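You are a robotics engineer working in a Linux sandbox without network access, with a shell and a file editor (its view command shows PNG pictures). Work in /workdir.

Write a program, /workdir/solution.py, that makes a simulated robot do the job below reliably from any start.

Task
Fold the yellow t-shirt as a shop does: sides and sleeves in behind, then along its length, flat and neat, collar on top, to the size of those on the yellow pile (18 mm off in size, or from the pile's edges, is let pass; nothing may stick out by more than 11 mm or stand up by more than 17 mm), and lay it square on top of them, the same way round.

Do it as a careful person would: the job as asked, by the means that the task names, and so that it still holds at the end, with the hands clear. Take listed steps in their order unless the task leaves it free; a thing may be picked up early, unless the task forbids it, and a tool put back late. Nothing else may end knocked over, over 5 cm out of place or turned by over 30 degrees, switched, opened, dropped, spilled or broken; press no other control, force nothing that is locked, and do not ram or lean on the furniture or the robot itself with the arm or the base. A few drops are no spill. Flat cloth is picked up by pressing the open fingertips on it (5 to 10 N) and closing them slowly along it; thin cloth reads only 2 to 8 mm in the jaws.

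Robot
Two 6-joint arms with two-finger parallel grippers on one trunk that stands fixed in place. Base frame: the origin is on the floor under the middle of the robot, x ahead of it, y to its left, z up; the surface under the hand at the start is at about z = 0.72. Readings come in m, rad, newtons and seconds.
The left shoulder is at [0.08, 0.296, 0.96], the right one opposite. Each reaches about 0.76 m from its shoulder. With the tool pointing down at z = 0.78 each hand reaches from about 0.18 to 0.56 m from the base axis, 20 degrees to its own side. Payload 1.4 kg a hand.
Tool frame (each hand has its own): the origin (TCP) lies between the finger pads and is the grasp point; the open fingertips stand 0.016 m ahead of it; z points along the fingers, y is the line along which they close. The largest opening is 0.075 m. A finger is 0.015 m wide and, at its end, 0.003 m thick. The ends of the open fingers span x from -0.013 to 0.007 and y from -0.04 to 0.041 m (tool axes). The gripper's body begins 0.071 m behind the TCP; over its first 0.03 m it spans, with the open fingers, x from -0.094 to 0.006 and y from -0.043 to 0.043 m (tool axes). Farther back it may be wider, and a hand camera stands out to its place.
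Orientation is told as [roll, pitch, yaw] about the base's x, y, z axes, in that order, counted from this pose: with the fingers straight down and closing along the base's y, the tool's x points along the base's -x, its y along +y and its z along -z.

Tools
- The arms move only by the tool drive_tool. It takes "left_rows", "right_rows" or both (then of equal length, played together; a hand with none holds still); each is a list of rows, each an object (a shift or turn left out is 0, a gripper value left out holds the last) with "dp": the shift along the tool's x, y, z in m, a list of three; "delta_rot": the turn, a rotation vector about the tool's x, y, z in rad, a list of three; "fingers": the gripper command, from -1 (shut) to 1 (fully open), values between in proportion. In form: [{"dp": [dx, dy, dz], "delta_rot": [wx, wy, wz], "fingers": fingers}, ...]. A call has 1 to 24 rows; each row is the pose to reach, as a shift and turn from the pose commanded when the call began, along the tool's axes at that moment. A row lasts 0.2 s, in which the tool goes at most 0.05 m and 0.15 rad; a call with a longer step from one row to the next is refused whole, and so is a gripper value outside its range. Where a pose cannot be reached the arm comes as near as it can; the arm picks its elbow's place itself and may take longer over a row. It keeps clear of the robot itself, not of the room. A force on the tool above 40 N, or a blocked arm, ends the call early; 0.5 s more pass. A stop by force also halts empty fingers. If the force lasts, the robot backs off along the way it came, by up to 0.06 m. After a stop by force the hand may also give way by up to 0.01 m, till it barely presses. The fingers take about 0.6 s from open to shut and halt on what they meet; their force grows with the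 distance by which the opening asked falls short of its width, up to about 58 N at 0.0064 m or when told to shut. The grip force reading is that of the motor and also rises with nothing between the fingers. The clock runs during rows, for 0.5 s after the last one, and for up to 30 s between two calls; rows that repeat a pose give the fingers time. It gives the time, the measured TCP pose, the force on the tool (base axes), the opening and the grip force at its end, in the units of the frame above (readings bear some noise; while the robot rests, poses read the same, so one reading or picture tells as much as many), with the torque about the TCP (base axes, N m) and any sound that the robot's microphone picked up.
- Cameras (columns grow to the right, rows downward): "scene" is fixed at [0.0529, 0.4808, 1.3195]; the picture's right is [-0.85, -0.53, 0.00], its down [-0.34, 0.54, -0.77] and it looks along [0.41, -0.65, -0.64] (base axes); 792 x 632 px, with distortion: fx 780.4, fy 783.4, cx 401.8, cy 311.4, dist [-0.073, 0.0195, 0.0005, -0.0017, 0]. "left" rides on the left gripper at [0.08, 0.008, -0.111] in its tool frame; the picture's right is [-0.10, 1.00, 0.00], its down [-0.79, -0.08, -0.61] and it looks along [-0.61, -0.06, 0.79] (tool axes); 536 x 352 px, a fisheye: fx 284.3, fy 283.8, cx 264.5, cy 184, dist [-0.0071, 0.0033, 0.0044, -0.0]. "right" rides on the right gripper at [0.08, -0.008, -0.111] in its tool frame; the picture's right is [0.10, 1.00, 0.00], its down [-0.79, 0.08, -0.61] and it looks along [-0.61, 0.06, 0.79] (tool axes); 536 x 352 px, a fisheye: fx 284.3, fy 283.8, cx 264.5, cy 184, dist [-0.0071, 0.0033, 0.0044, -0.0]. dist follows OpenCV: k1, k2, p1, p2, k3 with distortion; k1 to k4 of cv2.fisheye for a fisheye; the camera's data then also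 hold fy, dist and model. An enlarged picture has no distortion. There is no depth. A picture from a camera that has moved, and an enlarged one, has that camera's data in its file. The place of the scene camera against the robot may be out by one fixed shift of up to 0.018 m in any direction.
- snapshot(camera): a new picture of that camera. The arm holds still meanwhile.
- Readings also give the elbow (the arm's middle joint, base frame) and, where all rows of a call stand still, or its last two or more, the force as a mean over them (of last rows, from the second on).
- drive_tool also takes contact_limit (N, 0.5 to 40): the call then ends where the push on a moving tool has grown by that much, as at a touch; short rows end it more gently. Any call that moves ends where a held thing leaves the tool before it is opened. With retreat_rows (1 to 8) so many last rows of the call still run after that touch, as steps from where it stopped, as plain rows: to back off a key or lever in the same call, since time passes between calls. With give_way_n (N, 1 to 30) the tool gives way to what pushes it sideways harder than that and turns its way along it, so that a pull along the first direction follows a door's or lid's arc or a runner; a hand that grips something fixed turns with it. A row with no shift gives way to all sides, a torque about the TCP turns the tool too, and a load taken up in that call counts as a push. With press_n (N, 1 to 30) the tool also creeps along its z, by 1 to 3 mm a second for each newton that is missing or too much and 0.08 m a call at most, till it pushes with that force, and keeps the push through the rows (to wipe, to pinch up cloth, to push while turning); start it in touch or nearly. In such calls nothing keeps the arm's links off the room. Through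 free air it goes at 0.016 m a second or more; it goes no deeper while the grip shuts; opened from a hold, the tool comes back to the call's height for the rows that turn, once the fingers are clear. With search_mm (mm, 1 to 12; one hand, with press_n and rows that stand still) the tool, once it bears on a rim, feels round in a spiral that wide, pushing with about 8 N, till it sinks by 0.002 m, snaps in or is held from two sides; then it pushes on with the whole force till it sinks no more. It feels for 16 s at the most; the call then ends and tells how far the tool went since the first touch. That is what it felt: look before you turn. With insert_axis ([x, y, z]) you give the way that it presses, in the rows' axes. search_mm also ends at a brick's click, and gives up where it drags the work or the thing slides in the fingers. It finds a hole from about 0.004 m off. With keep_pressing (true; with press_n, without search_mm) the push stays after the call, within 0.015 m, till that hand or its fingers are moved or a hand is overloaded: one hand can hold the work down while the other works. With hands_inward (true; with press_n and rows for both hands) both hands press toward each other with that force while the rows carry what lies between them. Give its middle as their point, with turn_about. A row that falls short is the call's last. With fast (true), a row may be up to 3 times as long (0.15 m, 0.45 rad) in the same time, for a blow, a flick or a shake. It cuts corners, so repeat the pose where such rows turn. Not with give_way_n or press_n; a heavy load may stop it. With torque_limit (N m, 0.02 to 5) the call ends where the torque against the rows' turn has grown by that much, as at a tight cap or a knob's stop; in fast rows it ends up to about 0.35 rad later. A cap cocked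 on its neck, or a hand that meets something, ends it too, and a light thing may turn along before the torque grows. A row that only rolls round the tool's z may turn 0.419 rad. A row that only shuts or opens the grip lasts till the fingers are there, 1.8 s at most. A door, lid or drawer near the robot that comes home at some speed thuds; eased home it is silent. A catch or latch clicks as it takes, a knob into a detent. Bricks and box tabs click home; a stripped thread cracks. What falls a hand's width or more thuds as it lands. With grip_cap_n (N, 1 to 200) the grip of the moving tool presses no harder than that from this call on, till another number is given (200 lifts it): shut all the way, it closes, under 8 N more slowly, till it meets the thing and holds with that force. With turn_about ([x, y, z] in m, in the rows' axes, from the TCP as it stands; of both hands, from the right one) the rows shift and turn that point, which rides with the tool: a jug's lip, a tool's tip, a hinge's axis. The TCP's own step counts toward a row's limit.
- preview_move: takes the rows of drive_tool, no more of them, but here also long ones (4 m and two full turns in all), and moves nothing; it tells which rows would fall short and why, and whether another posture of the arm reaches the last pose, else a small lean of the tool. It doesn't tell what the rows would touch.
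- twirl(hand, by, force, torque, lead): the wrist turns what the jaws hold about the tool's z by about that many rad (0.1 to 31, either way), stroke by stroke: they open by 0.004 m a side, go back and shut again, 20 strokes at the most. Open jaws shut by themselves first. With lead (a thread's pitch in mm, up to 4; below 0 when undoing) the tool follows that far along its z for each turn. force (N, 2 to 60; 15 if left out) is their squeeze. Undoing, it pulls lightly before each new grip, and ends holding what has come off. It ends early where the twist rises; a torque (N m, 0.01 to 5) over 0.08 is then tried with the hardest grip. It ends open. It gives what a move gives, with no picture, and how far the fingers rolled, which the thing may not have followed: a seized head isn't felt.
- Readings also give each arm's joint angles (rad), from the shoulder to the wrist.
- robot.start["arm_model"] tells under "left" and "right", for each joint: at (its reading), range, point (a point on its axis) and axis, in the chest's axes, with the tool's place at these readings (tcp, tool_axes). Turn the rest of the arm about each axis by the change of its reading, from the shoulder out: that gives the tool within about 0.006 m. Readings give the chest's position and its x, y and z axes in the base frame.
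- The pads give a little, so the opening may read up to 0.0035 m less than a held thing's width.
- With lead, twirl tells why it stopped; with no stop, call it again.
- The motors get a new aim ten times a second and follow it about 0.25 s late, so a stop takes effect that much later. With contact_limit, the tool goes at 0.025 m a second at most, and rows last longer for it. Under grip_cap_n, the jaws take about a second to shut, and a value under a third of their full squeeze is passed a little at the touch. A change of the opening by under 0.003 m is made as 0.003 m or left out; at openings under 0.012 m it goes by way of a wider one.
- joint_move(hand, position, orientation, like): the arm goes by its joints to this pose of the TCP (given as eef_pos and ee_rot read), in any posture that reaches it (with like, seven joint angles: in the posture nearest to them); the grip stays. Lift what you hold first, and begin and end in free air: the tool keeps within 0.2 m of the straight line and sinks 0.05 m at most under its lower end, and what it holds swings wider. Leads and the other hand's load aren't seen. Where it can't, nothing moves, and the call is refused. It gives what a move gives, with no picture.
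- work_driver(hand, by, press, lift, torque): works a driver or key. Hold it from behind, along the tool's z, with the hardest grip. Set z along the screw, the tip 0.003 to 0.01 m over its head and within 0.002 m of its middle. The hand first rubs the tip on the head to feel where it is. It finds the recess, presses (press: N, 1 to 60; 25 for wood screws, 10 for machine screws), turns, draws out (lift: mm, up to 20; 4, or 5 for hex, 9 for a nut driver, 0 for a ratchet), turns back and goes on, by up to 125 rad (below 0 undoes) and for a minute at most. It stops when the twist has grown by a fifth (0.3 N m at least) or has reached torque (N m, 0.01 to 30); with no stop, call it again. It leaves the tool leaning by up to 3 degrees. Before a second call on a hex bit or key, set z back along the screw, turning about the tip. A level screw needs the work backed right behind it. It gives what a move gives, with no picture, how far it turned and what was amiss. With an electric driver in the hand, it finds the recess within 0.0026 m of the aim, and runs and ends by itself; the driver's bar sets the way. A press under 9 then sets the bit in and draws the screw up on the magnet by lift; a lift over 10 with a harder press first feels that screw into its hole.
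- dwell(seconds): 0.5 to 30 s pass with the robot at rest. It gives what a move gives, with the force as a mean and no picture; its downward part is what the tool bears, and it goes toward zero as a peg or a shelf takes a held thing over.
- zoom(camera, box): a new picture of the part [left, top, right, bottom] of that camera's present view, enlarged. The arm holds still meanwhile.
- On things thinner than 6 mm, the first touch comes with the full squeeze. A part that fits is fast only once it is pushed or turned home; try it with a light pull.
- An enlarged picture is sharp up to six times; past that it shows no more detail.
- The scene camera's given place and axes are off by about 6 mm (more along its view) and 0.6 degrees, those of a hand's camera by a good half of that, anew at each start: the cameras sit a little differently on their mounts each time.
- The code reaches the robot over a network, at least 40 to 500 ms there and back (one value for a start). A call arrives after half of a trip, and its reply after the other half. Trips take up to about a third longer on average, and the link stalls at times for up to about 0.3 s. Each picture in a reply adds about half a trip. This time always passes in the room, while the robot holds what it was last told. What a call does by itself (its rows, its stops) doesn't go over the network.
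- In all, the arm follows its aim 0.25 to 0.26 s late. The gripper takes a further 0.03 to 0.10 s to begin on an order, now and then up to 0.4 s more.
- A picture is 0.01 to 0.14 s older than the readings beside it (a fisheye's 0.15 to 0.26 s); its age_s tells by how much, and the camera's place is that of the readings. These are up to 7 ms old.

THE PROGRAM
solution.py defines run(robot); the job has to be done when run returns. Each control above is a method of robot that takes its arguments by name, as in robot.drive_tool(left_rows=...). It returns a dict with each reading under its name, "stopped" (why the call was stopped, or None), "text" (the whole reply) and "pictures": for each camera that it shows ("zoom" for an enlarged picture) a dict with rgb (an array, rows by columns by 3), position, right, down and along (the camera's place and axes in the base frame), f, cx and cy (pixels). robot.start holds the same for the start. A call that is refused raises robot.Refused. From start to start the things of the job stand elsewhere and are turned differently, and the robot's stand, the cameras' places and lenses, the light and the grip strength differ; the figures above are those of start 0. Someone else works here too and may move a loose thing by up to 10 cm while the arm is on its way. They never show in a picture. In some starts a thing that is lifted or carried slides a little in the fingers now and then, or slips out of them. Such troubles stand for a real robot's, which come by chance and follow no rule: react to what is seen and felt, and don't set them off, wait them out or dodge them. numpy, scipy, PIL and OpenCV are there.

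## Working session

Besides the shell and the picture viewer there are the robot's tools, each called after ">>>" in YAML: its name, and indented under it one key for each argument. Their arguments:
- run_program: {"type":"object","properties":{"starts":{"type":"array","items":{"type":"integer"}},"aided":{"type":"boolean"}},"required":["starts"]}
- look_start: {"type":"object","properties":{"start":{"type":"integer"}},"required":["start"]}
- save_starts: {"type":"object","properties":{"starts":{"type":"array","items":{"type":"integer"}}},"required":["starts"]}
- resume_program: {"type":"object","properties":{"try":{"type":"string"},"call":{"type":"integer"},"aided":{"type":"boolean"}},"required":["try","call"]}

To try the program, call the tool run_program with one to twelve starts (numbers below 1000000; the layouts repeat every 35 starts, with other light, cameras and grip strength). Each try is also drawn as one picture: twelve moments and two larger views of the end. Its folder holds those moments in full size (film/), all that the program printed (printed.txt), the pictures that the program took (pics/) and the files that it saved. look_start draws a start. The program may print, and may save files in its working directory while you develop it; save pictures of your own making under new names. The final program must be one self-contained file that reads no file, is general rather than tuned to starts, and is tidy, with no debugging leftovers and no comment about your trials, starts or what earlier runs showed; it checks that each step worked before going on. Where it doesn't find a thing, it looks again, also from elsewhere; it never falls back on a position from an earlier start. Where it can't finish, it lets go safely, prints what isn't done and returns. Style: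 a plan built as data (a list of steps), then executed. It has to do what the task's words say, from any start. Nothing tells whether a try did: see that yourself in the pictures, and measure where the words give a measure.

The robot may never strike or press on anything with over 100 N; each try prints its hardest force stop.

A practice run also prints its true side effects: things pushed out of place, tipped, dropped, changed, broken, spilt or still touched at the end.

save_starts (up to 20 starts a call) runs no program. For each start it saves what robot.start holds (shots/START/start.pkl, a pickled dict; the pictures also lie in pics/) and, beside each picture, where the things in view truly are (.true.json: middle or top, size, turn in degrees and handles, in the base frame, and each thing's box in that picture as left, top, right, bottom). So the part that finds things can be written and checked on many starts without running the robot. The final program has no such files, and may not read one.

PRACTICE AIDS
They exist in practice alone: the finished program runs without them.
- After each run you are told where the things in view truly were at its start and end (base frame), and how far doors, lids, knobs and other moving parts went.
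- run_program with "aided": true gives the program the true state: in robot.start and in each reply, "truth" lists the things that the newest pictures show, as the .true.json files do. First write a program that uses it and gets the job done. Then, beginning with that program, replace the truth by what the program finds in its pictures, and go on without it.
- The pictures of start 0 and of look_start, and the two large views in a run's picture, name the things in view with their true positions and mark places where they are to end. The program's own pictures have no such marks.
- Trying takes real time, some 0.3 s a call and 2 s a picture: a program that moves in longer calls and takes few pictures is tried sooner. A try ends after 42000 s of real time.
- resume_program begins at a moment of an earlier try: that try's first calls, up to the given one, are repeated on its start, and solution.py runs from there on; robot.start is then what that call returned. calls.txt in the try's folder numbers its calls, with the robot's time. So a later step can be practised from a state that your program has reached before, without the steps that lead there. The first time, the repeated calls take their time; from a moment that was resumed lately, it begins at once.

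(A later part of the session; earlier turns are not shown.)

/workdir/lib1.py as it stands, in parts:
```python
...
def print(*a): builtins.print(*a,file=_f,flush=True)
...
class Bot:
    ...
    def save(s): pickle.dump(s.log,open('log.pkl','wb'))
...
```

>>> run_program:
  starts: [3116,3154,3192,3230,3268,3306,3344,3382,3420,3458,3496,3534]

```text
start 3116: the program ran to its end; ended at 185 s after 98 calls; force stops 0; side effects: none; picture: runs/046_start3116/film.png
truly, at the start (base frame, m): yellow t-shirt middle [0.46, 0.001, 0.722], its own corners (two of the hem, then the upper outer ends) [[0.222, 0.21, 0.722], [0.182, -0.152, 0.723], [0.556, -0.286, 0.722], [0.616, 0.26, 0.722]], the middle of its top edge [0.683, -0.023, 0.722], 100% lying open; folded yellow t-shirt middle [0.438, -0.461, 0.772], turned -95.0 degrees; folded yellow t-shirt middle [0.447, -0.466, 0.751], turned -94.0 degrees; red tape gun middle [0.364, 0.414, 0.749], turned 10.0 degrees; folded yellow t-shirt middle [0.442, -0.462, 0.73], turned -96.0 degrees
truly, at the end (base frame, m): yellow t-shirt middle [0.426, -0.468, 0.795], its own corners (two of the hem, then the upper outer ends) [[0.51, -0.444, 0.784], [0.505, -0.499, 0.804], [0.468, -0.476, 0.797], [0.481, -0.499, 0.809]], the middle of its top edge [0.546, -0.48, 0.784], 29% lying open; folded yellow t-shirt middle [0.433, -0.464, 0.772], turned -90.0 degrees; folded yellow t-shirt middle [0.445, -0.465, 0.751], turned -89.0 degrees; red tape gun middle [0.364, 0.414, 0.749], turned 10.0 degrees; folded yellow t-shirt middle [0.437, -0.463, 0.73], turned -92.0 degrees
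truly, parts that move: brown carton right top flap turns from 90 (shut) to 0 (open) degrees: -0 at the start, -0 to -0 on the way, -0 at the end; brown carton right wall turns from 90 (shut) to 0 (open) degrees: 2 at the start, 2 to 2 on the way, 2 at the end; brown carton right bottom flap turns from 90 (shut) to 0 (open) degrees: -0 at the start, -0 to -0 on the way, -0 at the end; brown carton back top flap turns from 90 (shut) to 0 (open) degrees: 0 at the start, 0 to 0 on the way, 0 at the end; brown carton back wall turns from 90 (shut) to 0 (open) degrees: 178 at the start, 178 to 178 on the way, 178 at the end

start 3154: the program ran to its end; ended at 266 s after 110 calls; force stops 0; side effects: none; picture: runs/046_start3154/film.png
truly, at the start (base frame, m): yellow t-shirt middle [0.434, 0.064, 0.722], its own corners (two of the hem, then the upper outer ends) [[0.173, 0.245, 0.722], [0.175, -0.12, 0.723], [0.562, -0.21, 0.723], [0.559, 0.339, 0.723]], the middle of its top edge [0.658, 0.065, 0.722], 100% lying open; red tape gun middle [0.364, 0.464, 0.749], turned 10.0 degrees; folded yellow t-shirt middle [0.31, -0.403, 0.772], turned -90.0 degrees; folded yellow t-shirt middle [0.321, -0.404, 0.751], turned -89.0 degrees; folded yellow t-shirt middle [0.313, -0.4, 0.73], turned -92.0 degrees
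truly, at the end (base frame, m): yellow t-shirt middle [0.311, -0.404, 0.795], its own corners (two of the hem, then the upper outer ends) [[0.391, -0.387, 0.786], [0.419, -0.467, 0.786], [0.371, -0.398, 0.798], [0.349, -0.456, 0.801]], the middle of its top edge [0.435, -0.414, 0.784], 29% lying open; folded yellow t-shirt middle [0.322, -0.407, 0.772], turned -98.0 degrees; folded yellow t-shirt middle [0.331, -0.415, 0.751], turned -97.0 degrees; folded yellow t-shirt middle [0.326, -0.411, 0.73], turned -99.0 degrees; red tape gun middle [0.364, 0.464, 0.749], turned 10.0 degrees
truly, parts that move: brown carton right top flap turns from 90 (shut) to 0 (open) degrees: -0 at the start, -0 to -0 on the way, -0 at the end; brown carton right wall turns from 90 (shut) to 0 (open) degrees: 2 at the start, 2 to 2 on the way, 2 at the end

start 3192: the program ran to its end; ended at 183 s after 88 calls; force stops 0; side effects: none; picture: runs/046_start3192/film.png
truly, at the start (base frame, m): yellow t-shirt middle [0.52, 0.118, 0.722], its own corners (two of the hem, then the upper outer ends) [[0.272, 0.316, 0.722], [0.25, -0.048, 0.723], [0.63, -0.163, 0.722], [0.663, 0.385, 0.723]], the middle of its top edge [0.744, 0.105, 0.722], 100% lying open; folded yellow t-shirt middle [0.405, -0.291, 0.772], turned -96.0 degrees; folded yellow t-shirt middle [0.414, -0.297, 0.751], turned -95.0 degrees; folded yellow t-shirt middle [0.408, -0.293, 0.73], turned -98.0 degrees
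truly, at the end (base frame, m): yellow t-shirt middle [0.392, -0.304, 0.796], its own corners (two of the hem, then the upper outer ends) [[0.463, -0.276, 0.788], [0.492, -0.334, 0.787], [0.446, -0.31, 0.792], [0.431, -0.364, 0.804]], the middle of its top edge [0.517, -0.303, 0.784], 27% lying open; folded yellow t-shirt middle [0.403, -0.298, 0.772], turned -91.0 degrees; folded yellow t-shirt middle [0.413, -0.3, 0.751], turned -90.0 degrees; folded yellow t-shirt middle [0.406, -0.297, 0.73], turned -92.0 degrees; red tape gun middle [0.414, 0.564, 0.749], turned 10.0 degrees
truly, parts that move: brown carton right top flap turns from 90 (shut) to 0 (open) degrees: -0 at the start, -0 to -0 on the way, -0 at the end

start 3230: the program ran to its end; ended at 195 s after 103 calls; force stops 0; side effects: none; picture: runs/046_start3230/film.png
truly, at the start (base frame, m): yellow t-shirt middle [0.497, -0.004, 0.722], its own corners (two of the hem, then the upper outer ends) [[0.229, 0.166, 0.722], [0.246, -0.198, 0.723], [0.636, -0.272, 0.723], [0.611, 0.276, 0.723]], the middle of its top edge [0.721, 0.007, 0.722], 100% lying open; red tape gun middle [0.364, 0.414, 0.749], turned 10.0 degrees; folded yellow t-shirt middle [0.416, -0.48, 0.772], turned -91.0 degrees; folded yellow t-shirt middle [0.425, -0.482, 0.751], turned -90.0 degrees; folded yellow t-shirt middle [0.419, -0.479, 0.73], turned -93.0 degrees
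truly, at the end (base frame, m): yellow t-shirt middle [0.406, -0.475, 0.795], its own corners (two of the hem, then the upper outer ends) [[0.508, -0.396, 0.792], [0.509, -0.496, 0.789], [0.473, -0.467, 0.797], [0.46, -0.503, 0.801]], the middle of its top edge [0.528, -0.462, 0.784], 29% lying open; folded yellow t-shirt middle [0.415, -0.479, 0.772], turned -86.0 degrees; red tape gun middle [0.364, 0.414, 0.749], turned 10.0 degrees; folded yellow t-shirt middle [0.429, -0.476, 0.751], turned -85.0 degrees; folded yellow t-shirt middle [0.423, -0.474, 0.73], turned -87.0 degrees
truly, parts that move: brown carton right top flap turns from 90 (shut) to 0 (open) degrees: -0 at the start, -0 to -0 on the way, -0 at the end; brown carton right bottom flap turns from 90 (shut) to 0 (open) degrees: -0 at the start, -0 to -0 on the way, -0 at the end; brown carton back top flap turns from 90 (shut) to 0 (open) degrees: 0 at the start, 0 to 0 on the way, 0 at the end; brown carton back wall turns from 90 (shut) to 0 (open) degrees: 178 at the start, 178 to 178 on the way, 178 at the end; brown carton right wall turns from 90 (shut) to 0 (open) degrees: 2 at the start, 2 to 2 on the way, 2 at the end

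start 3268: the program ran to its end; ended at 196 s after 99 calls; force stops 0; side effects: none; picture: runs/046_start3268/film.png
truly, at the start (base frame, m): yellow t-shirt middle [0.471, -0.071, 0.722], its own corners (two of the hem, then the upper outer ends) [[0.222, 0.126, 0.722], [0.202, -0.239, 0.723], [0.583, -0.352, 0.723], [0.612, 0.196, 0.723]], the middle of its top edge [0.695, -0.083, 0.722], 100% lying open; folded yellow t-shirt middle [0.343, -0.514, 0.772], turned -76.0 degrees; folded yellow t-shirt middle [0.355, -0.508, 0.751], turned -75.0 degrees; folded yellow t-shirt middle [0.348, -0.504, 0.73], turned -77.0 degrees; red tape gun middle [0.364, 0.364, 0.749], turned 10.0 degrees
truly, at the end (base frame, m): yellow t-shirt middle [0.346, -0.504, 0.795], its own corners (two of the hem, then the upper outer ends) [[0.425, -0.433, 0.784], [0.448, -0.516, 0.786], [0.381, -0.484, 0.794], [0.408, -0.541, 0.805]], the middle of its top edge [0.473, -0.484, 0.783], 30% lying open; folded yellow t-shirt middle [0.352, -0.502, 0.772], turned -78.0 degrees; red tape gun middle [0.364, 0.364, 0.749], turned 10.0 degrees; folded yellow t-shirt middle [0.365, -0.497, 0.751], turned -77.0 degrees; folded yellow t-shirt middle [0.359, -0.494, 0.73], turned -79.0 degrees; brown carton right wall middle [0.34, 0.595, 0.724], turned to 2.0 degrees (shut 90.0, open 0.0); brown carton right bottom flap middle [0.258, 0.595, 0.724], turned to -0.0 degrees (shut 90.0, open 0.0); brown carton back wall middle [0.34, 0.63, 0.731], turned to 178.0 degrees (shut 90.0, open 0.0); brown carton back bottom flap middle [0.254, 0.63, 0.731], turned to 0.0 degrees (shut 90.0, open 0.0); brown carton back top flap middle [0.427, 0.63, 0.731], turned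 to 0.0 degrees (shut 90.0, open 0.0)
truly, parts that move: brown carton right wall turns from 90 (shut) to 0 (open) degrees: 2 at the start, 2 to 2 on the way, 2 at the end; brown carton right bottom flap turns from 90 (shut) to 0 (open) degrees: -0 at the start, -0 to -0 on the way, -0 at the end; brown carton back top flap turns from 90 (shut) to 0 (open) degrees: 0 at the start, 0 to 0 on the way, 0 at the end; brown carton back wall turns from 90 (shut) to 0 (open) degrees: 178 at the start, 178 to 178 on the way, 178 at the end; brown carton right top flap turns from 90 (shut) to 0 (open) degrees: -0 at the start, -0 to -0 on the way, -0 at the end; brown carton back bottom flap turns from 90 (shut) to 0 (open) degrees: 0 at the start, 0 to 0 on the way, 0 at the end

start 3306: the program ran to its end; ended at 205 s after 100 calls; force stops 0; side effects: none; picture: runs/046_start3306/film.png
truly, at the start (base frame, m): yellow t-shirt middle [0.458, 0.095, 0.722], its own corners (two of the hem, then the upper outer ends) [[0.199, 0.278, 0.722], [0.198, -0.087, 0.723], [0.584, -0.18, 0.722], [0.585, 0.369, 0.723]], the middle of its top edge [0.682, 0.094, 0.722], 100% lying open; red tape gun middle [0.364, 0.564, 0.749], turned 10.0 degrees; folded yellow t-shirt middle [0.355, -0.312, 0.772], turned -74.0 degrees; folded yellow t-shirt middle [0.367, -0.307, 0.751], turned -73.0 degrees; folded yellow t-shirt middle [0.36, -0.303, 0.73], turned -75.0 degrees
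truly, at the end (base frame, m): yellow t-shirt middle [0.364, -0.32, 0.792], its own corners (two of the hem, then the upper outer ends) [[0.436, -0.192, 0.749], [0.45, -0.328, 0.786], [0.413, -0.284, 0.792], [0.435, -0.354, 0.802]], the middle of its top edge [0.497, -0.314, 0.782], 31% lying open; folded yellow t-shirt middle [0.374, -0.322, 0.772], turned -85.0 degrees; folded yellow t-shirt middle [0.387, -0.319, 0.751], turned -84.0 degrees; folded yellow t-shirt middle [0.381, -0.316, 0.73], turned -87.0 degrees; red tape gun middle [0.364, 0.564, 0.749], turned 10.0 degrees

start 3344: the program ran to its end; ended at 203 s after 97 calls; force stops 0; side effects: none; picture: runs/046_start3344/film.png
truly, at the start (base frame, m): yellow t-shirt middle [0.417, -0.001, 0.722], its own corners (two of the hem, then the upper outer ends) [[0.151, 0.172, 0.722], [0.164, -0.192, 0.723], [0.554, -0.27, 0.723], [0.534, 0.278, 0.723]], the middle of its top edge [0.641, 0.007, 0.722], 100% lying open; folded yellow t-shirt middle [0.347, -0.449, 0.772], turned -76.0 degrees; folded yellow t-shirt middle [0.358, -0.443, 0.751], turned -75.0 degrees; folded yellow t-shirt middle [0.351, -0.439, 0.73], turned -78.0 degrees; red tape gun middle [0.364, 0.414, 0.749], turned 10.0 degrees
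truly, at the end (base frame, m): yellow t-shirt middle [0.342, -0.449, 0.795], its own corners (two of the hem, then the upper outer ends) [[0.423, -0.416, 0.789], [0.435, -0.477, 0.794], [0.394, -0.491, 0.791], [0.386, -0.498, 0.802]], the middle of its top edge [0.47, -0.437, 0.783], 29% lying open; folded yellow t-shirt middle [0.351, -0.447, 0.772], turned -86.0 degrees; folded yellow t-shirt middle [0.364, -0.444, 0.751], turned -85.0 degrees; red tape gun middle [0.364, 0.414, 0.749], turned 10.0 degrees; folded yellow t-shirt middle [0.359, -0.441, 0.73], turned -87.0 degrees; brown carton right wall middle [0.34, 0.645, 0.724], turned to 2.0 degrees (shut 90.0, open 0.0)
truly, parts that move: brown carton right top flap turns from 90 (shut) to 0 (open) degrees: -0 at the start, -0 to -0 on the way, -0 at the end; brown carton right wall turns from 90 (shut) to 0 (open) degrees: 2 at the start, 2 to 2 on the way, 2 at the end; brown carton right bottom flap turns from 90 (shut) to 0 (open) degrees: -0 at the start, -0 to -0 on the way, -0 at the end; brown carton back top flap turns from 90 (shut) to 0 (open) degrees: 0 at the start, 0 to 0 on the way, 0 at the end; brown carton back wall turns from 90 (shut) to 0 (open) degrees: 178 at the start, 178 to 178 on the way, 178 at the end

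start 3382: the program ran to its end; ended at 189 s after 97 calls; force stops 0; side effects: none; picture: runs/046_start3382/film.png
truly, at the start (base frame, m): yellow t-shirt middle [0.483, 0.021, 0.722], its own corners (two of the hem, then the upper outer ends) [[0.237, 0.222, 0.722], [0.211, -0.142, 0.723], [0.589, -0.262, 0.723], [0.63, 0.285, 0.723]], the middle of its top edge [0.706, 0.005, 0.722], 100% lying open; folded yellow t-shirt middle [0.315, -0.384, 0.772], turned -100.0 degrees; folded yellow t-shirt middle [0.323, -0.394, 0.751], turned -99.0 degrees; folded yellow t-shirt middle [0.318, -0.389, 0.73], turned -101.0 degrees; red tape gun middle [0.364, 0.464, 0.749], turned 10.0 degrees
truly, at the end (base frame, m): yellow t-shirt middle [0.323, -0.379, 0.794], its own corners (two of the hem, then the upper outer ends) [[0.433, -0.351, 0.787], [0.411, -0.453, 0.787], [0.385, -0.397, 0.794], [0.363, -0.424, 0.8]], the middle of its top edge [0.445, -0.406, 0.784], 30% lying open; folded yellow t-shirt middle [0.331, -0.384, 0.772], turned -101.0 degrees; folded yellow t-shirt middle [0.34, -0.396, 0.751], turned -100.0 degrees; folded yellow t-shirt middle [0.336, -0.39, 0.73], turned -102.0 degrees; red tape gun middle [0.364, 0.464, 0.749], turned 10.0 degrees
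truly, parts that move: brown carton right top flap turns from 90 (shut) to 0 (open) degrees: -0 at the start, -0 to -0 on the way, -0 at the end

start 3420: the program ran to its end; ended at 192 s after 97 calls; force stops 0; side effects: none; picture: runs/046_start3420/film.png
truly, at the start (base frame, m): yellow t-shirt middle [0.455, 0.025, 0.722], its own corners (two of the hem, then the upper outer ends) [[0.177, 0.178, 0.722], [0.216, -0.184, 0.723], [0.611, -0.234, 0.723], [0.551, 0.311, 0.723]], the middle of its top edge [0.678, 0.049, 0.722], 100% lying open; folded yellow t-shirt middle [0.365, -0.403, 0.772], turned -82.0 degrees; folded yellow t-shirt middle [0.378, -0.398, 0.751], turned -81.0 degrees; folded yellow t-shirt middle [0.371, -0.394, 0.73], turned -84.0 degrees; red tape gun middle [0.364, 0.464, 0.749], turned 10.0 degrees
truly, at the end (base frame, m): yellow t-shirt middle [0.368, -0.406, 0.795], its own corners (two of the hem, then the upper outer ends) [[0.46, -0.377, 0.796], [0.462, -0.438, 0.788], [0.438, -0.421, 0.794], [0.412, -0.454, 0.798]], the middle of its top edge [0.492, -0.395, 0.783], 28% lying open; folded yellow t-shirt middle [0.375, -0.405, 0.772], turned -87.0 degrees; folded yellow t-shirt middle [0.388, -0.404, 0.751], turned -86.0 degrees; folded yellow t-shirt middle [0.381, -0.401, 0.73], turned -89.0 degrees; red tape gun middle [0.364, 0.464, 0.749], turned 10.0 degrees
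truly, parts that move: brown carton right top flap turns from 90 (shut) to 0 (open) degrees: -0 at the start, -0 to -0 on the way, -0 at the end

start 3458: the program ran to its end; ended at 185 s after 97 calls; force stops 0; side effects: none; picture: runs/046_start3458/film.png
truly, at the start (base frame, m): yellow t-shirt middle [0.487, 0.04, 0.722], its own corners (two of the hem, then the upper outer ends) [[0.252, 0.253, 0.722], [0.206, -0.109, 0.723], [0.578, -0.248, 0.723], [0.647, 0.296, 0.723]], the middle of its top edge [0.709, 0.011, 0.722], 100% lying open; folded yellow t-shirt middle [0.314, -0.41, 0.772], turned -96.0 degrees; folded yellow t-shirt middle [0.322, -0.417, 0.751], turned -95.0 degrees; folded yellow t-shirt middle [0.317, -0.413, 0.73], turned -97.0 degrees
truly, at the end (base frame, m): yellow t-shirt middle [0.31, -0.417, 0.794], its own corners (two of the hem, then the upper outer ends) [[0.419, -0.394, 0.79], [0.406, -0.51, 0.787], [0.355, -0.439, 0.791], [0.345, -0.469, 0.804]], the middle of its top edge [0.435, -0.434, 0.784], 29% lying open; folded yellow t-shirt middle [0.319, -0.421, 0.772], turned -102.0 degrees; folded yellow t-shirt middle [0.327, -0.434, 0.751], turned -101.0 degrees; folded yellow t-shirt middle [0.323, -0.427, 0.73], turned -103.0 degrees; red tape gun middle [0.364, 0.464, 0.749], turned 10.0 degrees

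start 3496: the program ran to its end; ended at 189 s after 100 calls; force stops 0; side effects: none; picture: runs/046_start3496/film.png
truly, at the start (base frame, m): yellow t-shirt middle [0.522, 0.096, 0.722], its own corners (two of the hem, then the upper outer ends) [[0.244, 0.25, 0.722], [0.283, -0.113, 0.723], [0.677, -0.164, 0.723], [0.619, 0.382, 0.723]], the middle of its top edge [0.745, 0.119, 0.722], 100% lying open; folded yellow t-shirt middle [0.37, -0.311, 0.772], turned -95.0 degrees; folded yellow t-shirt middle [0.379, -0.316, 0.751], turned -94.0 degrees; folded yellow t-shirt middle [0.373, -0.313, 0.73], turned -96.0 degrees
truly, at the end (base frame, m): yellow t-shirt middle [0.374, -0.311, 0.794], its own corners (two of the hem, then the upper outer ends) [[0.47, -0.279, 0.799], [0.485, -0.354, 0.787], [0.423, -0.3, 0.792], [0.424, -0.342, 0.807]], the middle of its top edge [0.495, -0.33, 0.784], 30% lying open; folded yellow t-shirt middle [0.383, -0.316, 0.772], turned -96.0 degrees; folded yellow t-shirt middle [0.392, -0.322, 0.751], turned -95.0 degrees; folded yellow t-shirt middle [0.387, -0.319, 0.73], turned -97.0 degrees; red tape gun middle [0.414, 0.514, 0.749], turned 10.0 degrees
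truly, parts that move: brown carton right wall turns from 90 (shut) to 0 (open) degrees: 2 at the start, 2 to 2 on the way, 2 at the end; brown carton right top flap turns from 90 (shut) to 0 (open) degrees: -0 at the start, -0 to -0 on the way, -0 at the end; brown carton back top flap turns from 90 (shut) to 0 (open) degrees: 0 at the start, 0 to 0 on the way, 0 at the end

start 3534: the program ran to its end; ended at 198 s after 105 calls; force stops 0; side effects: none; picture: runs/046_start3534/film.png
truly, at the start (base frame, m): yellow t-shirt middle [0.439, 0.097, 0.722], its own corners (two of the hem, then the upper outer ends) [[0.173, 0.27, 0.722], [0.187, -0.095, 0.723], [0.576, -0.172, 0.723], [0.555, 0.376, 0.723]], the middle of its top edge [0.663, 0.106, 0.722], 100% lying open; folded yellow t-shirt middle [0.316, -0.333, 0.772], turned -96.0 degrees; folded yellow t-shirt middle [0.324, -0.34, 0.751], turned -95.0 degrees; folded yellow t-shirt middle [0.319, -0.336, 0.73], turned -98.0 degrees; red tape gun middle [0.364, 0.514, 0.749], turned 10.0 degrees
truly, at the end (base frame, m): yellow t-shirt middle [0.323, -0.357, 0.794], its own corners (two of the hem, then the upper outer ends) [[0.428, -0.351, 0.788], [0.413, -0.454, 0.793], [0.377, -0.371, 0.79], [0.359, -0.408, 0.795]], the middle of its top edge [0.435, -0.406, 0.785], 30% lying open; folded yellow t-shirt middle [0.332, -0.359, 0.772], turned -108.0 degrees; folded yellow t-shirt middle [0.34, -0.368, 0.751], turned -107.0 degrees; folded yellow t-shirt middle [0.338, -0.355, 0.73], turned -110.0 degrees; red tape gun middle [0.364, 0.514, 0.749], turned 10.0 degrees
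truly, parts that move: brown carton right top flap turns from 90 (shut) to 0 (open) degrees: -0 at the start, -0 to -0 on the way, -0 at the end
```

```bash
cd /workdir && cp solution.py old/solution046.py && mkdir -p old/src046 && cp src/*.py old/src046/ && cmp solution.py runs/046_start3116/solution.py && echo same; for r in runs/046_start*; do echo "$r: $(cat $r/printed.txt | head -5)"; done; python m1.py 046
```

```text
same
runs/046_start3116: 
runs/046_start3154: 
runs/046_start3192: 
runs/046_start3230: 
runs/046_start3268: 
runs/046_start3306: 
runs/046_start3344: 
runs/046_start3382: 
runs/046_start3420: 
runs/046_start3458: 
runs/046_start3496: 
runs/046_start3534: 
3116 looks 1 width [203 208 211 216 217 200] left 105 right -111 mid [ 1. -3.] neck 107 far 112 near -122 length 234
3154 looks 2 width [198 206 219 226 227 224] left 113 right -114 mid [ 3. -0.] neck 108 far 119 near -134 length 254
3192 looks 1 width [195 202 206 206 206 203] left 97 right -111 mid [-2. -8.] neck 110 far 122 near -124 length 247
3230 looks 2 width [198 204 215 220 224 226] left 122 right -103 mid [0. 9.] neck 104 far 113 near -125 length 238
3268 looks 1 width [198 203 209 214 216 216] left 106 right -111 mid [ 2. -2.] neck 113 far 121 near -123 length 244
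3306 looks 2 width [202 206 208 209 213 215] left 109 right -105 mid [0. 3.] neck 114 far 122 near -126 length 248
3344 looks 1 width [211 214 214 212 211 200] left 107 right -108 mid [ 2. -3.] neck 113 far 121 near -123 length 245
3382 looks 1 width [211 212 219 224 227 225] left 116 right -111 mid [6. 3.] neck 110 far 119 near -127 length 247
3420 looks 1 width [196 199 207 212 212 197] left 109 right -104 mid [0. 2.] neck 112 far 122 near -126 length 249
3458 looks 1 width [206 208 215 219 218 201] left 115 right -104 mid [-0.  6.] neck 112 far 119 near -127 length 246
3496 looks 2 width [207 212 221 228 232 224] left 118 right -114 mid [5. 3.] neck 106 far 123 near -129 length 253
3534 looks 1 width [205 211 215 219 222 205] left 107 right -114 mid [ 1. -3.] neck 107 far 118 near -127 length 246
[202. 207. 213. 217. 219. 211.] [ 5.  4.  5.  6.  7. 11.]
```

View /workdir/v/m.jpg

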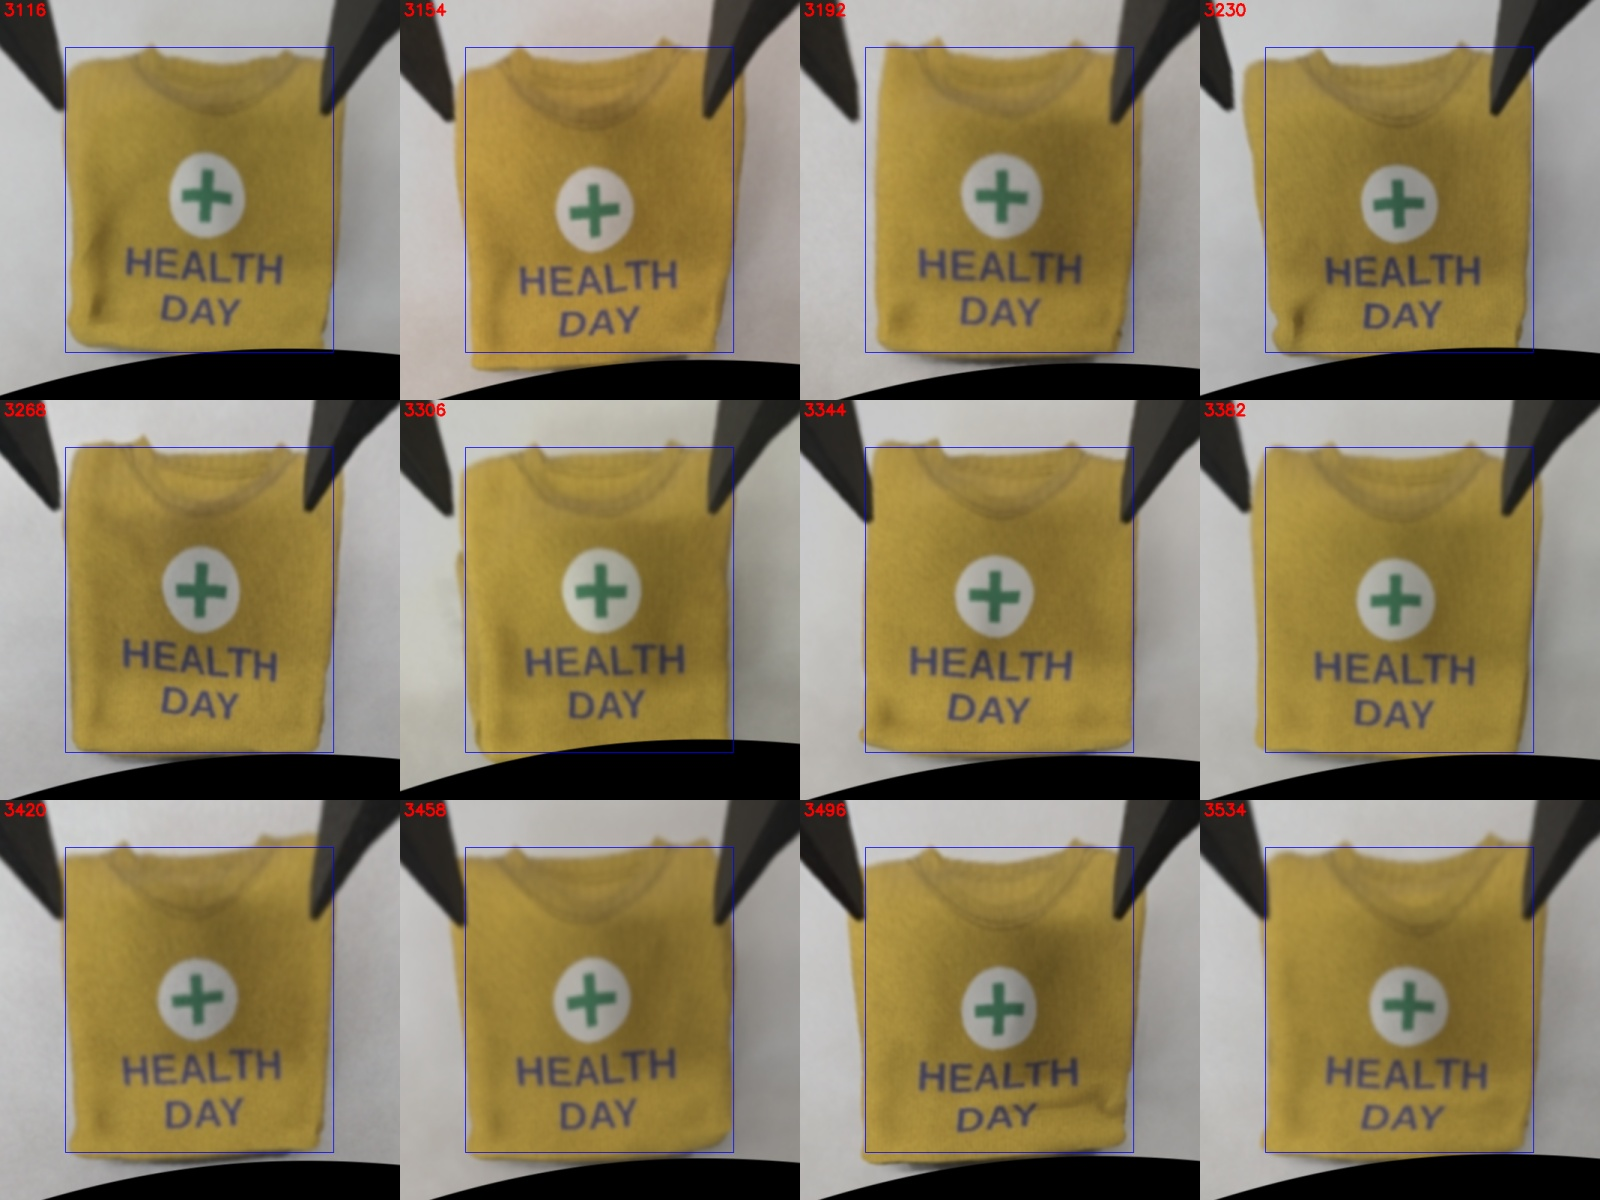

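View /workdir/runs/046_start3306/film.png

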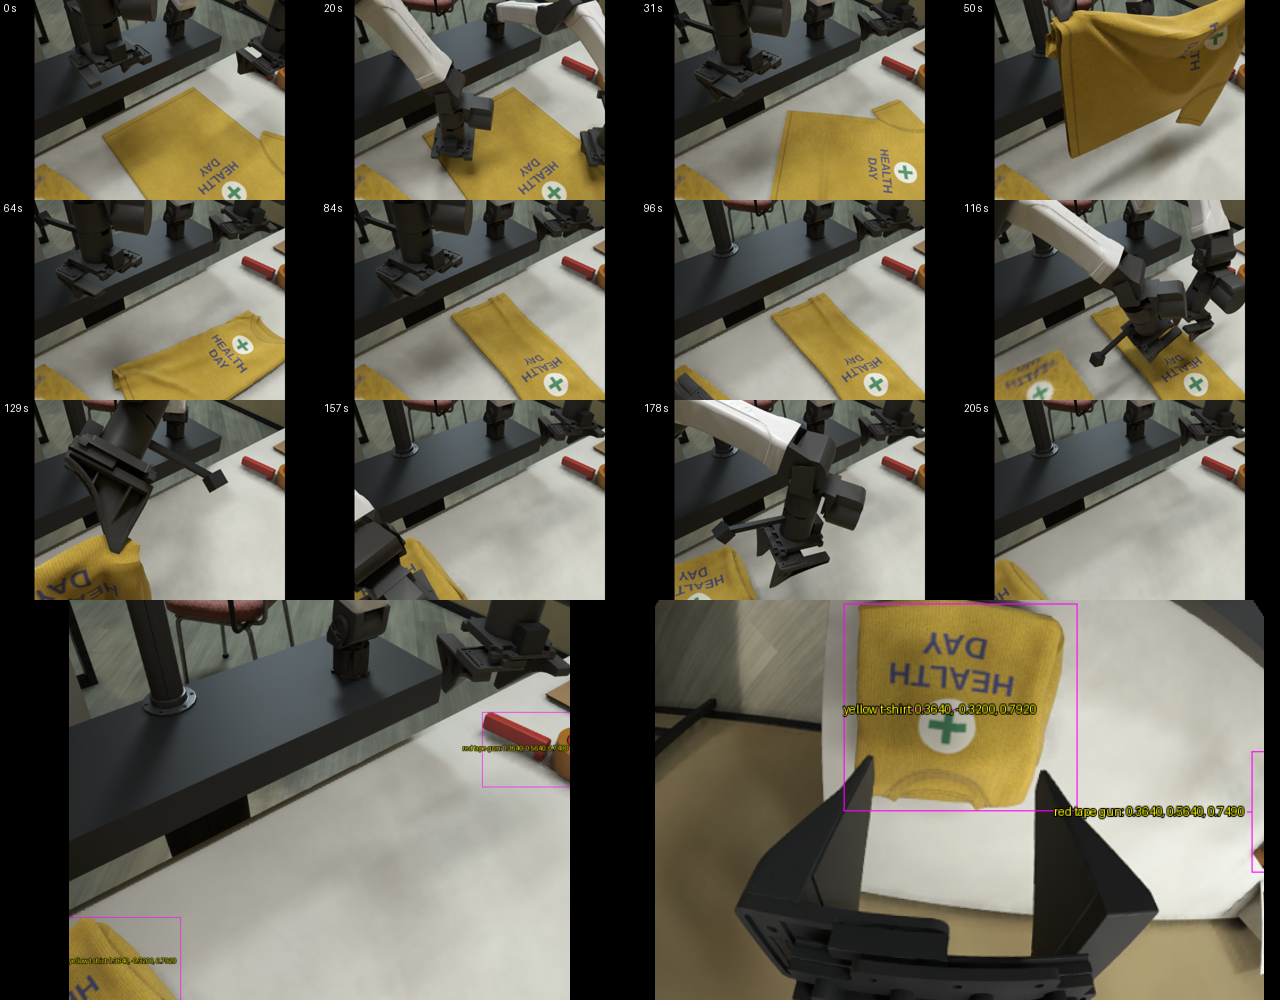

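```bash
cd /workdir && cat > t046.py <<'EOF'
import numpy as np
# start: middle, [hemL, hemR, sleeve, sleeve], neck, top shirt, lowest at end, top at start, lowest at start
D={3116:([.426,-.468,.795],[[.51,-.444,.784],[.505,-.499,.804],[.468,-.476,.797],[.481,-.499,.809]],[.546,-.48],(.433,-.464,-90),(.437,-.463,-92),(.438,-.461,-95),(.442,-.462,-96)),
3154:([.311,-.404,.795],[[.391,-.387,.786],[.419,-.467,.786],[.371,-.398,.798],[.349,-.456,.801]],[.435,-.414],(.322,-.407,-98),(.326,-.411,-99),(.31,-.403,-90),(.313,-.4,-92)),
3192:([.392,-.304,.796],[[.463,-.276,.788],[.492,-.334,.787],[.446,-.31,.792],[.431,-.364,.804]],[.517,-.303],(.403,-.298,-91),(.406,-.297,-92),(.405,-.291,-96),(.408,-.293,-98)),
3230:([.406,-.475,.795],[[.508,-.396,.792],[.509,-.496,.789],[.473,-.467,.797],[.46,-.503,.801]],[.528,-.462],(.415,-.479,-86),(.423,-.474,-87),(.416,-.48,-91),(.419,-.479,-93)),
3268:([.346,-.504,.795],[[.425,-.433,.784],[.448,-.516,.786],[.381,-.484,.794],[.408,-.541,.805]],[.473,-.484],(.352,-.502,-78),(.359,-.494,-79),(.343,-.514,-76),(.348,-.504,-77)),
3306:([.364,-.32,.792],[[.436,-.192,.749],[.45,-.328,.786],[.413,-.284,.792],[.435,-.354,.802]],[.497,-.314],(.374,-.322,-85),(.381,-.316,-87),(.355,-.312,-74),(.36,-.303,-75)),
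3344:([.342,-.449,.795],[[.423,-.416,.789],[.435,-.477,.794],[.394,-.491,.791],[.386,-.498,.802]],[.47,-.437],(.351,-.447,-86),(.359,-.441,-87),(.347,-.449,-76),(.351,-.439,-78)),
3382:([.323,-.379,.794],[[.433,-.351,.787],[.411,-.453,.787],[.385,-.397,.794],[.363,-.424,.8]],[.445,-.406],(.331,-.384,-101),(.336,-.39,-102),(.315,-.384,-100),(.318,-.389,-101)),
3420:([.368,-.406,.795],[[.46,-.377,.796],[.462,-.438,.788],[.438,-.421,.794],[.412,-.454,.798]],[.492,-.395],(.375,-.405,-87),(.381,-.401,-89),(.365,-.403,-82),(.371,-.394,-84)),
3458:([.31,-.417,.794],[[.419,-.394,.79],[.406,-.51,.787],[.355,-.439,.791],[.345,-.469,.804]],[.435,-.434],(.319,-.421,-102),(.323,-.427,-103),(.314,-.41,-96),(.317,-.413,-97)),
3496:([.374,-.311,.794],[[.47,-.279,.799],[.485,-.354,.787],[.423,-.3,.792],[.424,-.342,.807]],[.495,-.33],(.383,-.316,-96),(.387,-.319,-97),(.37,-.311,-95),(.373,-.313,-96)),
3534:([.323,-.357,.794],[[.428,-.351,.788],[.413,-.454,.793],[.377,-.371,.79],[.359,-.408,.795]],[.435,-.406],(.332,-.359,-108),(.338,-.355,-110),(.316,-.333,-96),(.319,-.336,-98))}
def loc(p,b):
    h=np.radians(b[2]+90); d=np.subtract(p[:2],b[:2])*1e3; return np.round([d@[np.cos(h),np.sin(h)],d@[-np.sin(h),np.cos(h)]]).astype(int)
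for s,(m,C,n,t,l,t0,l0) in D.items():
    a,b=loc(m,t),loc(n,t)
    print(s,'middle',a,'neck',b,'corners',[(*loc(c,t).tolist(),round(c[2]*1e3-782)) for c in C],'thick~%.0f'%(2.5*(m[2]*1e3-782)+2.6),
          '| pile off %.0f mm %d deg'%(max(np.hypot(l[0]-l0[0],l[1]-l0[1]),np.hypot(t[0]-t0[0],t[1]-t0[1]))*1e3,t[2]-t0[2]),'shear',loc(t,l)-loc(t0,l0))
EOF
python t046.py; echo; awk '{print}' runs/046_start3154/calls.txt | tail -45 | tr '\n' ';'; echo; ls runs/046_start3306/pics/*.png | xargs -n1 basename | tr '\n' ' '
python - <<'EOF'
from PIL import Image, ImageDraw
import glob
R=sorted(glob.glob('/workdir/runs/046_start*'))
W=Image.new('RGB',(1600,1050))
for i,r in enumerate(R):
    im=Image.open(r+'/film.png').convert('RGB').crop((655,600,1265,1000)).resize((400,350)); ImageDraw.Draw(im).text((5,335),r[-4:],fill=(255,0,0)); W.paste(im,(400*(i%4),350*(i//4)))
W.save('/workdir/v/end.jpg',quality=90)
EOF
```

```text
3116 middle [-7 -4] neck [113 -16] corners [(77, 20, 2), (72, -35, 22), (35, -12, 15), (48, -35, 27)] thick~35 | pile off 6 mm 5 deg shear [ 0 -2]
3154 middle [-11   1] neck [113   9] corners [(66, 29, 4), (104, -46, 4), (47, 16, 16), (34, -45, 19)] thick~35 | pile off 17 mm -8 deg shear [-2  6]
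3192 middle [-11  -6] neck [114  -3] corners [(60, 23, 6), (90, -34, 5), (43, -11, 10), (29, -66, 22)] thick~38 | pile off 7 mm 5 deg shear [ 0 -3]
3230 middle [-9  5] neck [114   9] corners [(99, 76, 10), (93, -24, 7), (59, 8, 15), (43, -27, 19)] thick~35 | pile off 6 mm 5 deg shear [-5 -4]
3268 middle [-6 -1] neck [122  -8] corners [(86, 52, 2), (91, -34, 4), (32, 12, 12), (47, -50, 23)] thick~35 | pile off 15 mm -2 deg shear [-1  2]
3306 middle [-10   3] neck [123  -3] corners [(73, 124, -33), (75, -13, 4), (42, 34, 10), (58, -37, 20)] thick~28 | pile off 25 mm -11 deg shear [0 1]
3344 middle [-9 -1] neck [119   2] corners [(74, 26, 7), (82, -36, 12), (40, -47, 9), (31, -53, 20)] thick~35 | pile off 8 mm -10 deg shear [-2  3]
3382 middle [-9  3] neck [116   0] corners [(94, 52, 5), (92, -52, 5), (55, -2, 12), (39, -33, 18)] thick~33 | pile off 18 mm -1 deg shear [-2  1]
3420 middle [-7 -1] neck [117   4] corners [(86, 24, 14), (85, -38, 6), (62, -19, 12), (34, -51, 16)] thick~35 | pile off 12 mm -5 deg shear [1 4]
3458 middle [-10   2] neck [116  11] corners [(92, 47, 8), (104, -69, 5), (39, -10, 9), (35, -42, 22)] thick~33 | pile off 15 mm -6 deg shear [-2  2]
3496 middle [-9  4] neck [113  -2] corners [(83, 46, 17), (105, -27, 5), (38, 20, 10), (43, -22, 25)] thick~33 | pile off 15 mm -1 deg shear [-1  0]
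3534 middle [-9 -1] neck [112 -13] corners [(89, 37, 6), (106, -65, 11), (47, 2, 8), (41, -38, 13)] thick~33 | pile off 31 mm -12 deg shear [-1 -9]

66 148.8 s drive_tool;67 154.3 s drive_tool;68 157.5 s drive_tool;69 160.6 s drive_tool;70 161.2 s snapshot;71 162.0 s snapshot;72 166.3 s drive_tool;73 169.3 s drive_tool;74 172.4 s drive_tool;75 172.9 s snapshot;76 173.6 s snapshot;77 176.0 s drive_tool;78 181.1 s drive_tool;79 183.8 s drive_tool;80 185.7 s drive_tool;81 187.5 s drive_tool;82 190.2 s drive_tool;83 190.7 s snapshot;84 192.7 s drive_tool;85 198.2 s drive_tool;86 200.8 s drive_tool;87 202.6 s drive_tool;88 204.6 s drive_tool;89 206.8 s drive_tool;90 208.9 s drive_tool;91 211.0 s drive_tool;92 213.6 s drive_tool;93 219.0 s drive_tool;94 219.6 s snapshot;95 225.3 s drive_tool;96 228.0 s drive_tool;97 229.7 s drive_tool;98 231.7 s drive_tool;99 233.7 s drive_tool;100 236.2 s drive_tool;101 241.7 s drive_tool;102 242.2 s snapshot;103 247.9 s drive_tool;104 250.6 s drive_tool;105 252.4 s drive_tool;106 254.5 s drive_tool;107 256.7 s drive_tool;108 259.2 s drive_tool;109 264.7 s drive_tool;110 265.2 s snapshot;
000_left.png 000_right.png 000_scene.png 002_left.png 003_right.png 006_left.png 007_right.png 009_right.png 012_left.png 013_right.png 023_left.png 024_right.png 026_left.png 028_right.png 030_left.png 031_right.png 045_left.png 046_right.png 056_left.png 057_right.png 059_right.png 062_right.png 071_right.png 074_left.png 075_right.png 077_left.png 078_right.png 090_left.png 091_right.png 096_left.png 097_right.png 106_right.png 117_right.png 127_right.png 
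```

View /workdir/v/end.jpg

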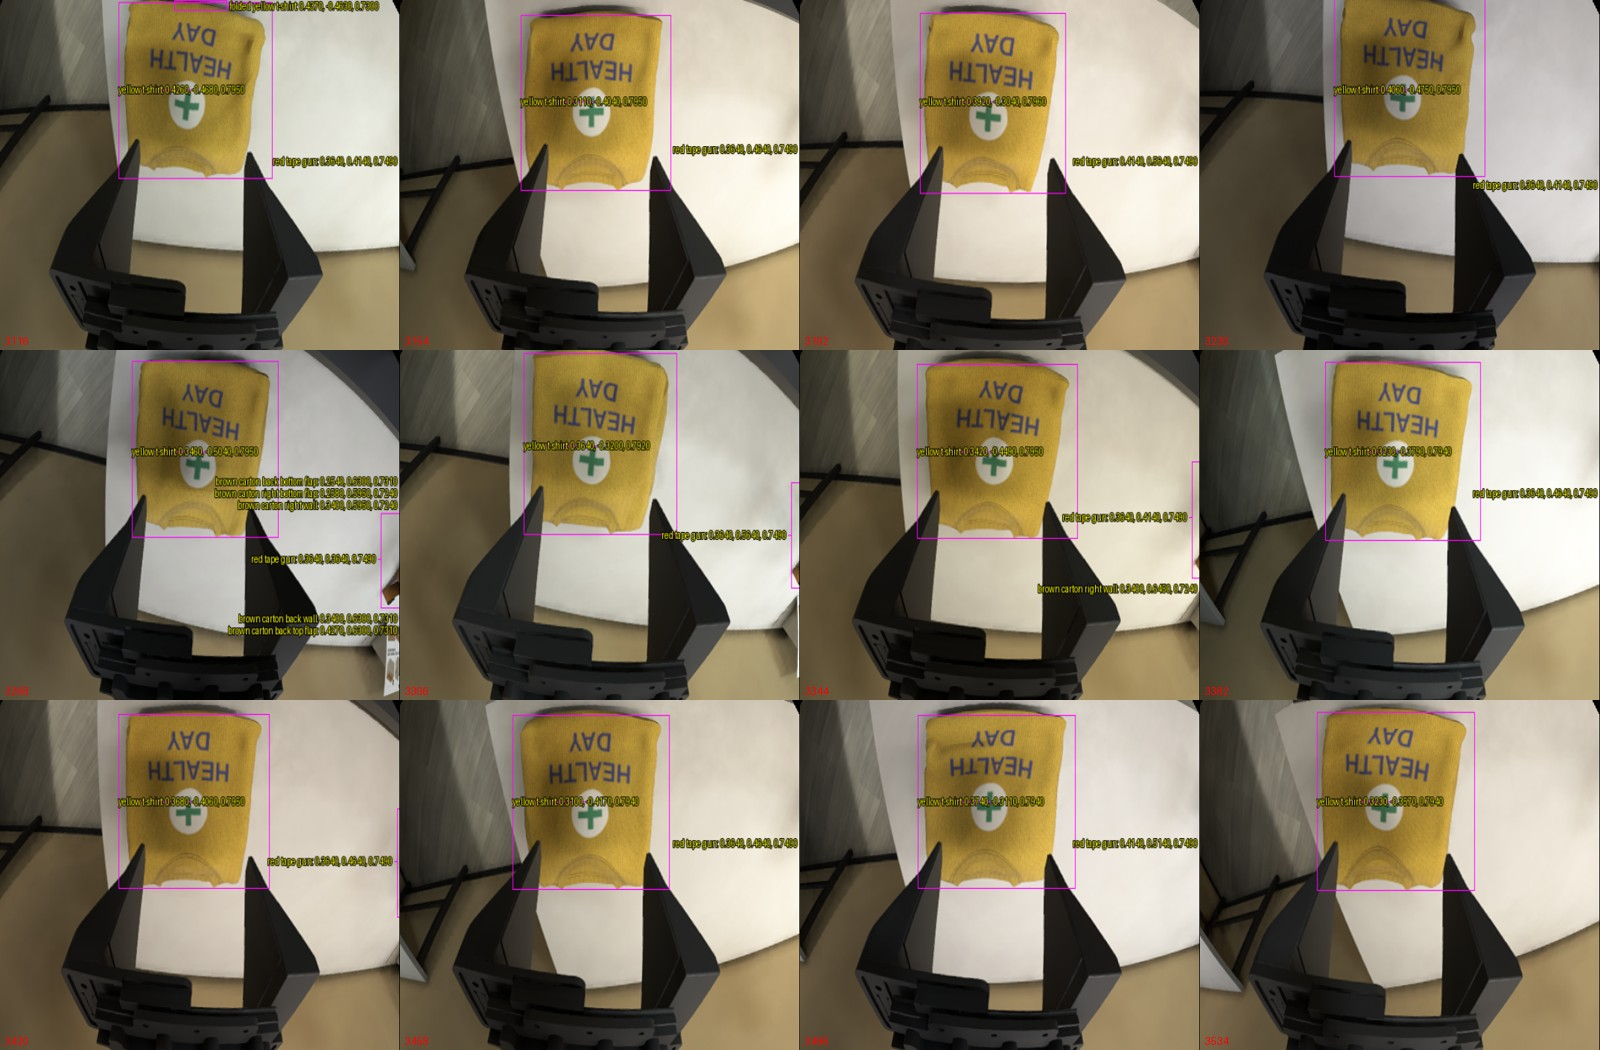

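View /workdir/runs/046_start3154/film.png

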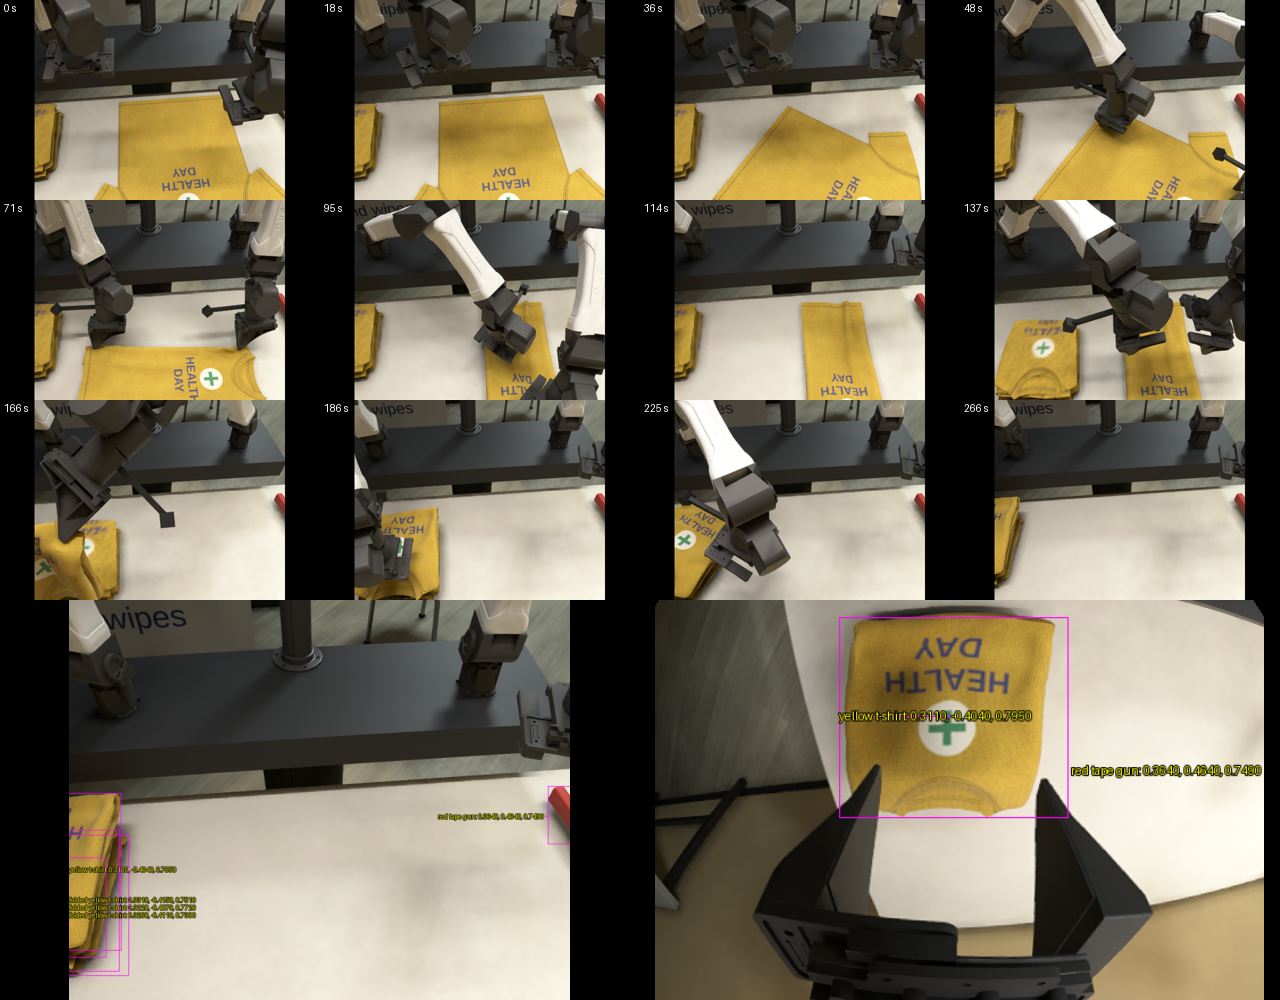

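```bash
cd /workdir && python - <<'EOF'
from PIL import Image, ImageDraw
F=['3306/pics/056_left','3306/pics/077_left','3306/pics/090_left','3306/pics/096_left','3306/pics/106_right','3306/pics/127_right']
import glob
F=['runs/046_start'+f+'.png' for f in F]
for s in ('3116','3230','3192'):
    F.append(sorted(glob.glob(f'runs/046_start{s}/film/*.png'))[10 if s!='3192' else 11])
W=Image.new('RGB',(1800,1200))
for i,f in enumerate(F):
    im=Image.open(f).convert('RGB').resize((600,400),Image.LANCZOS); ImageDraw.Draw(im).text((5,5),f[9:],fill=(255,0,0)); W.paste(im,(600*(i%3),400*(i//3)))
W.save('v/f.jpg',quality=90)
EOF
```

```text
(no output)
```

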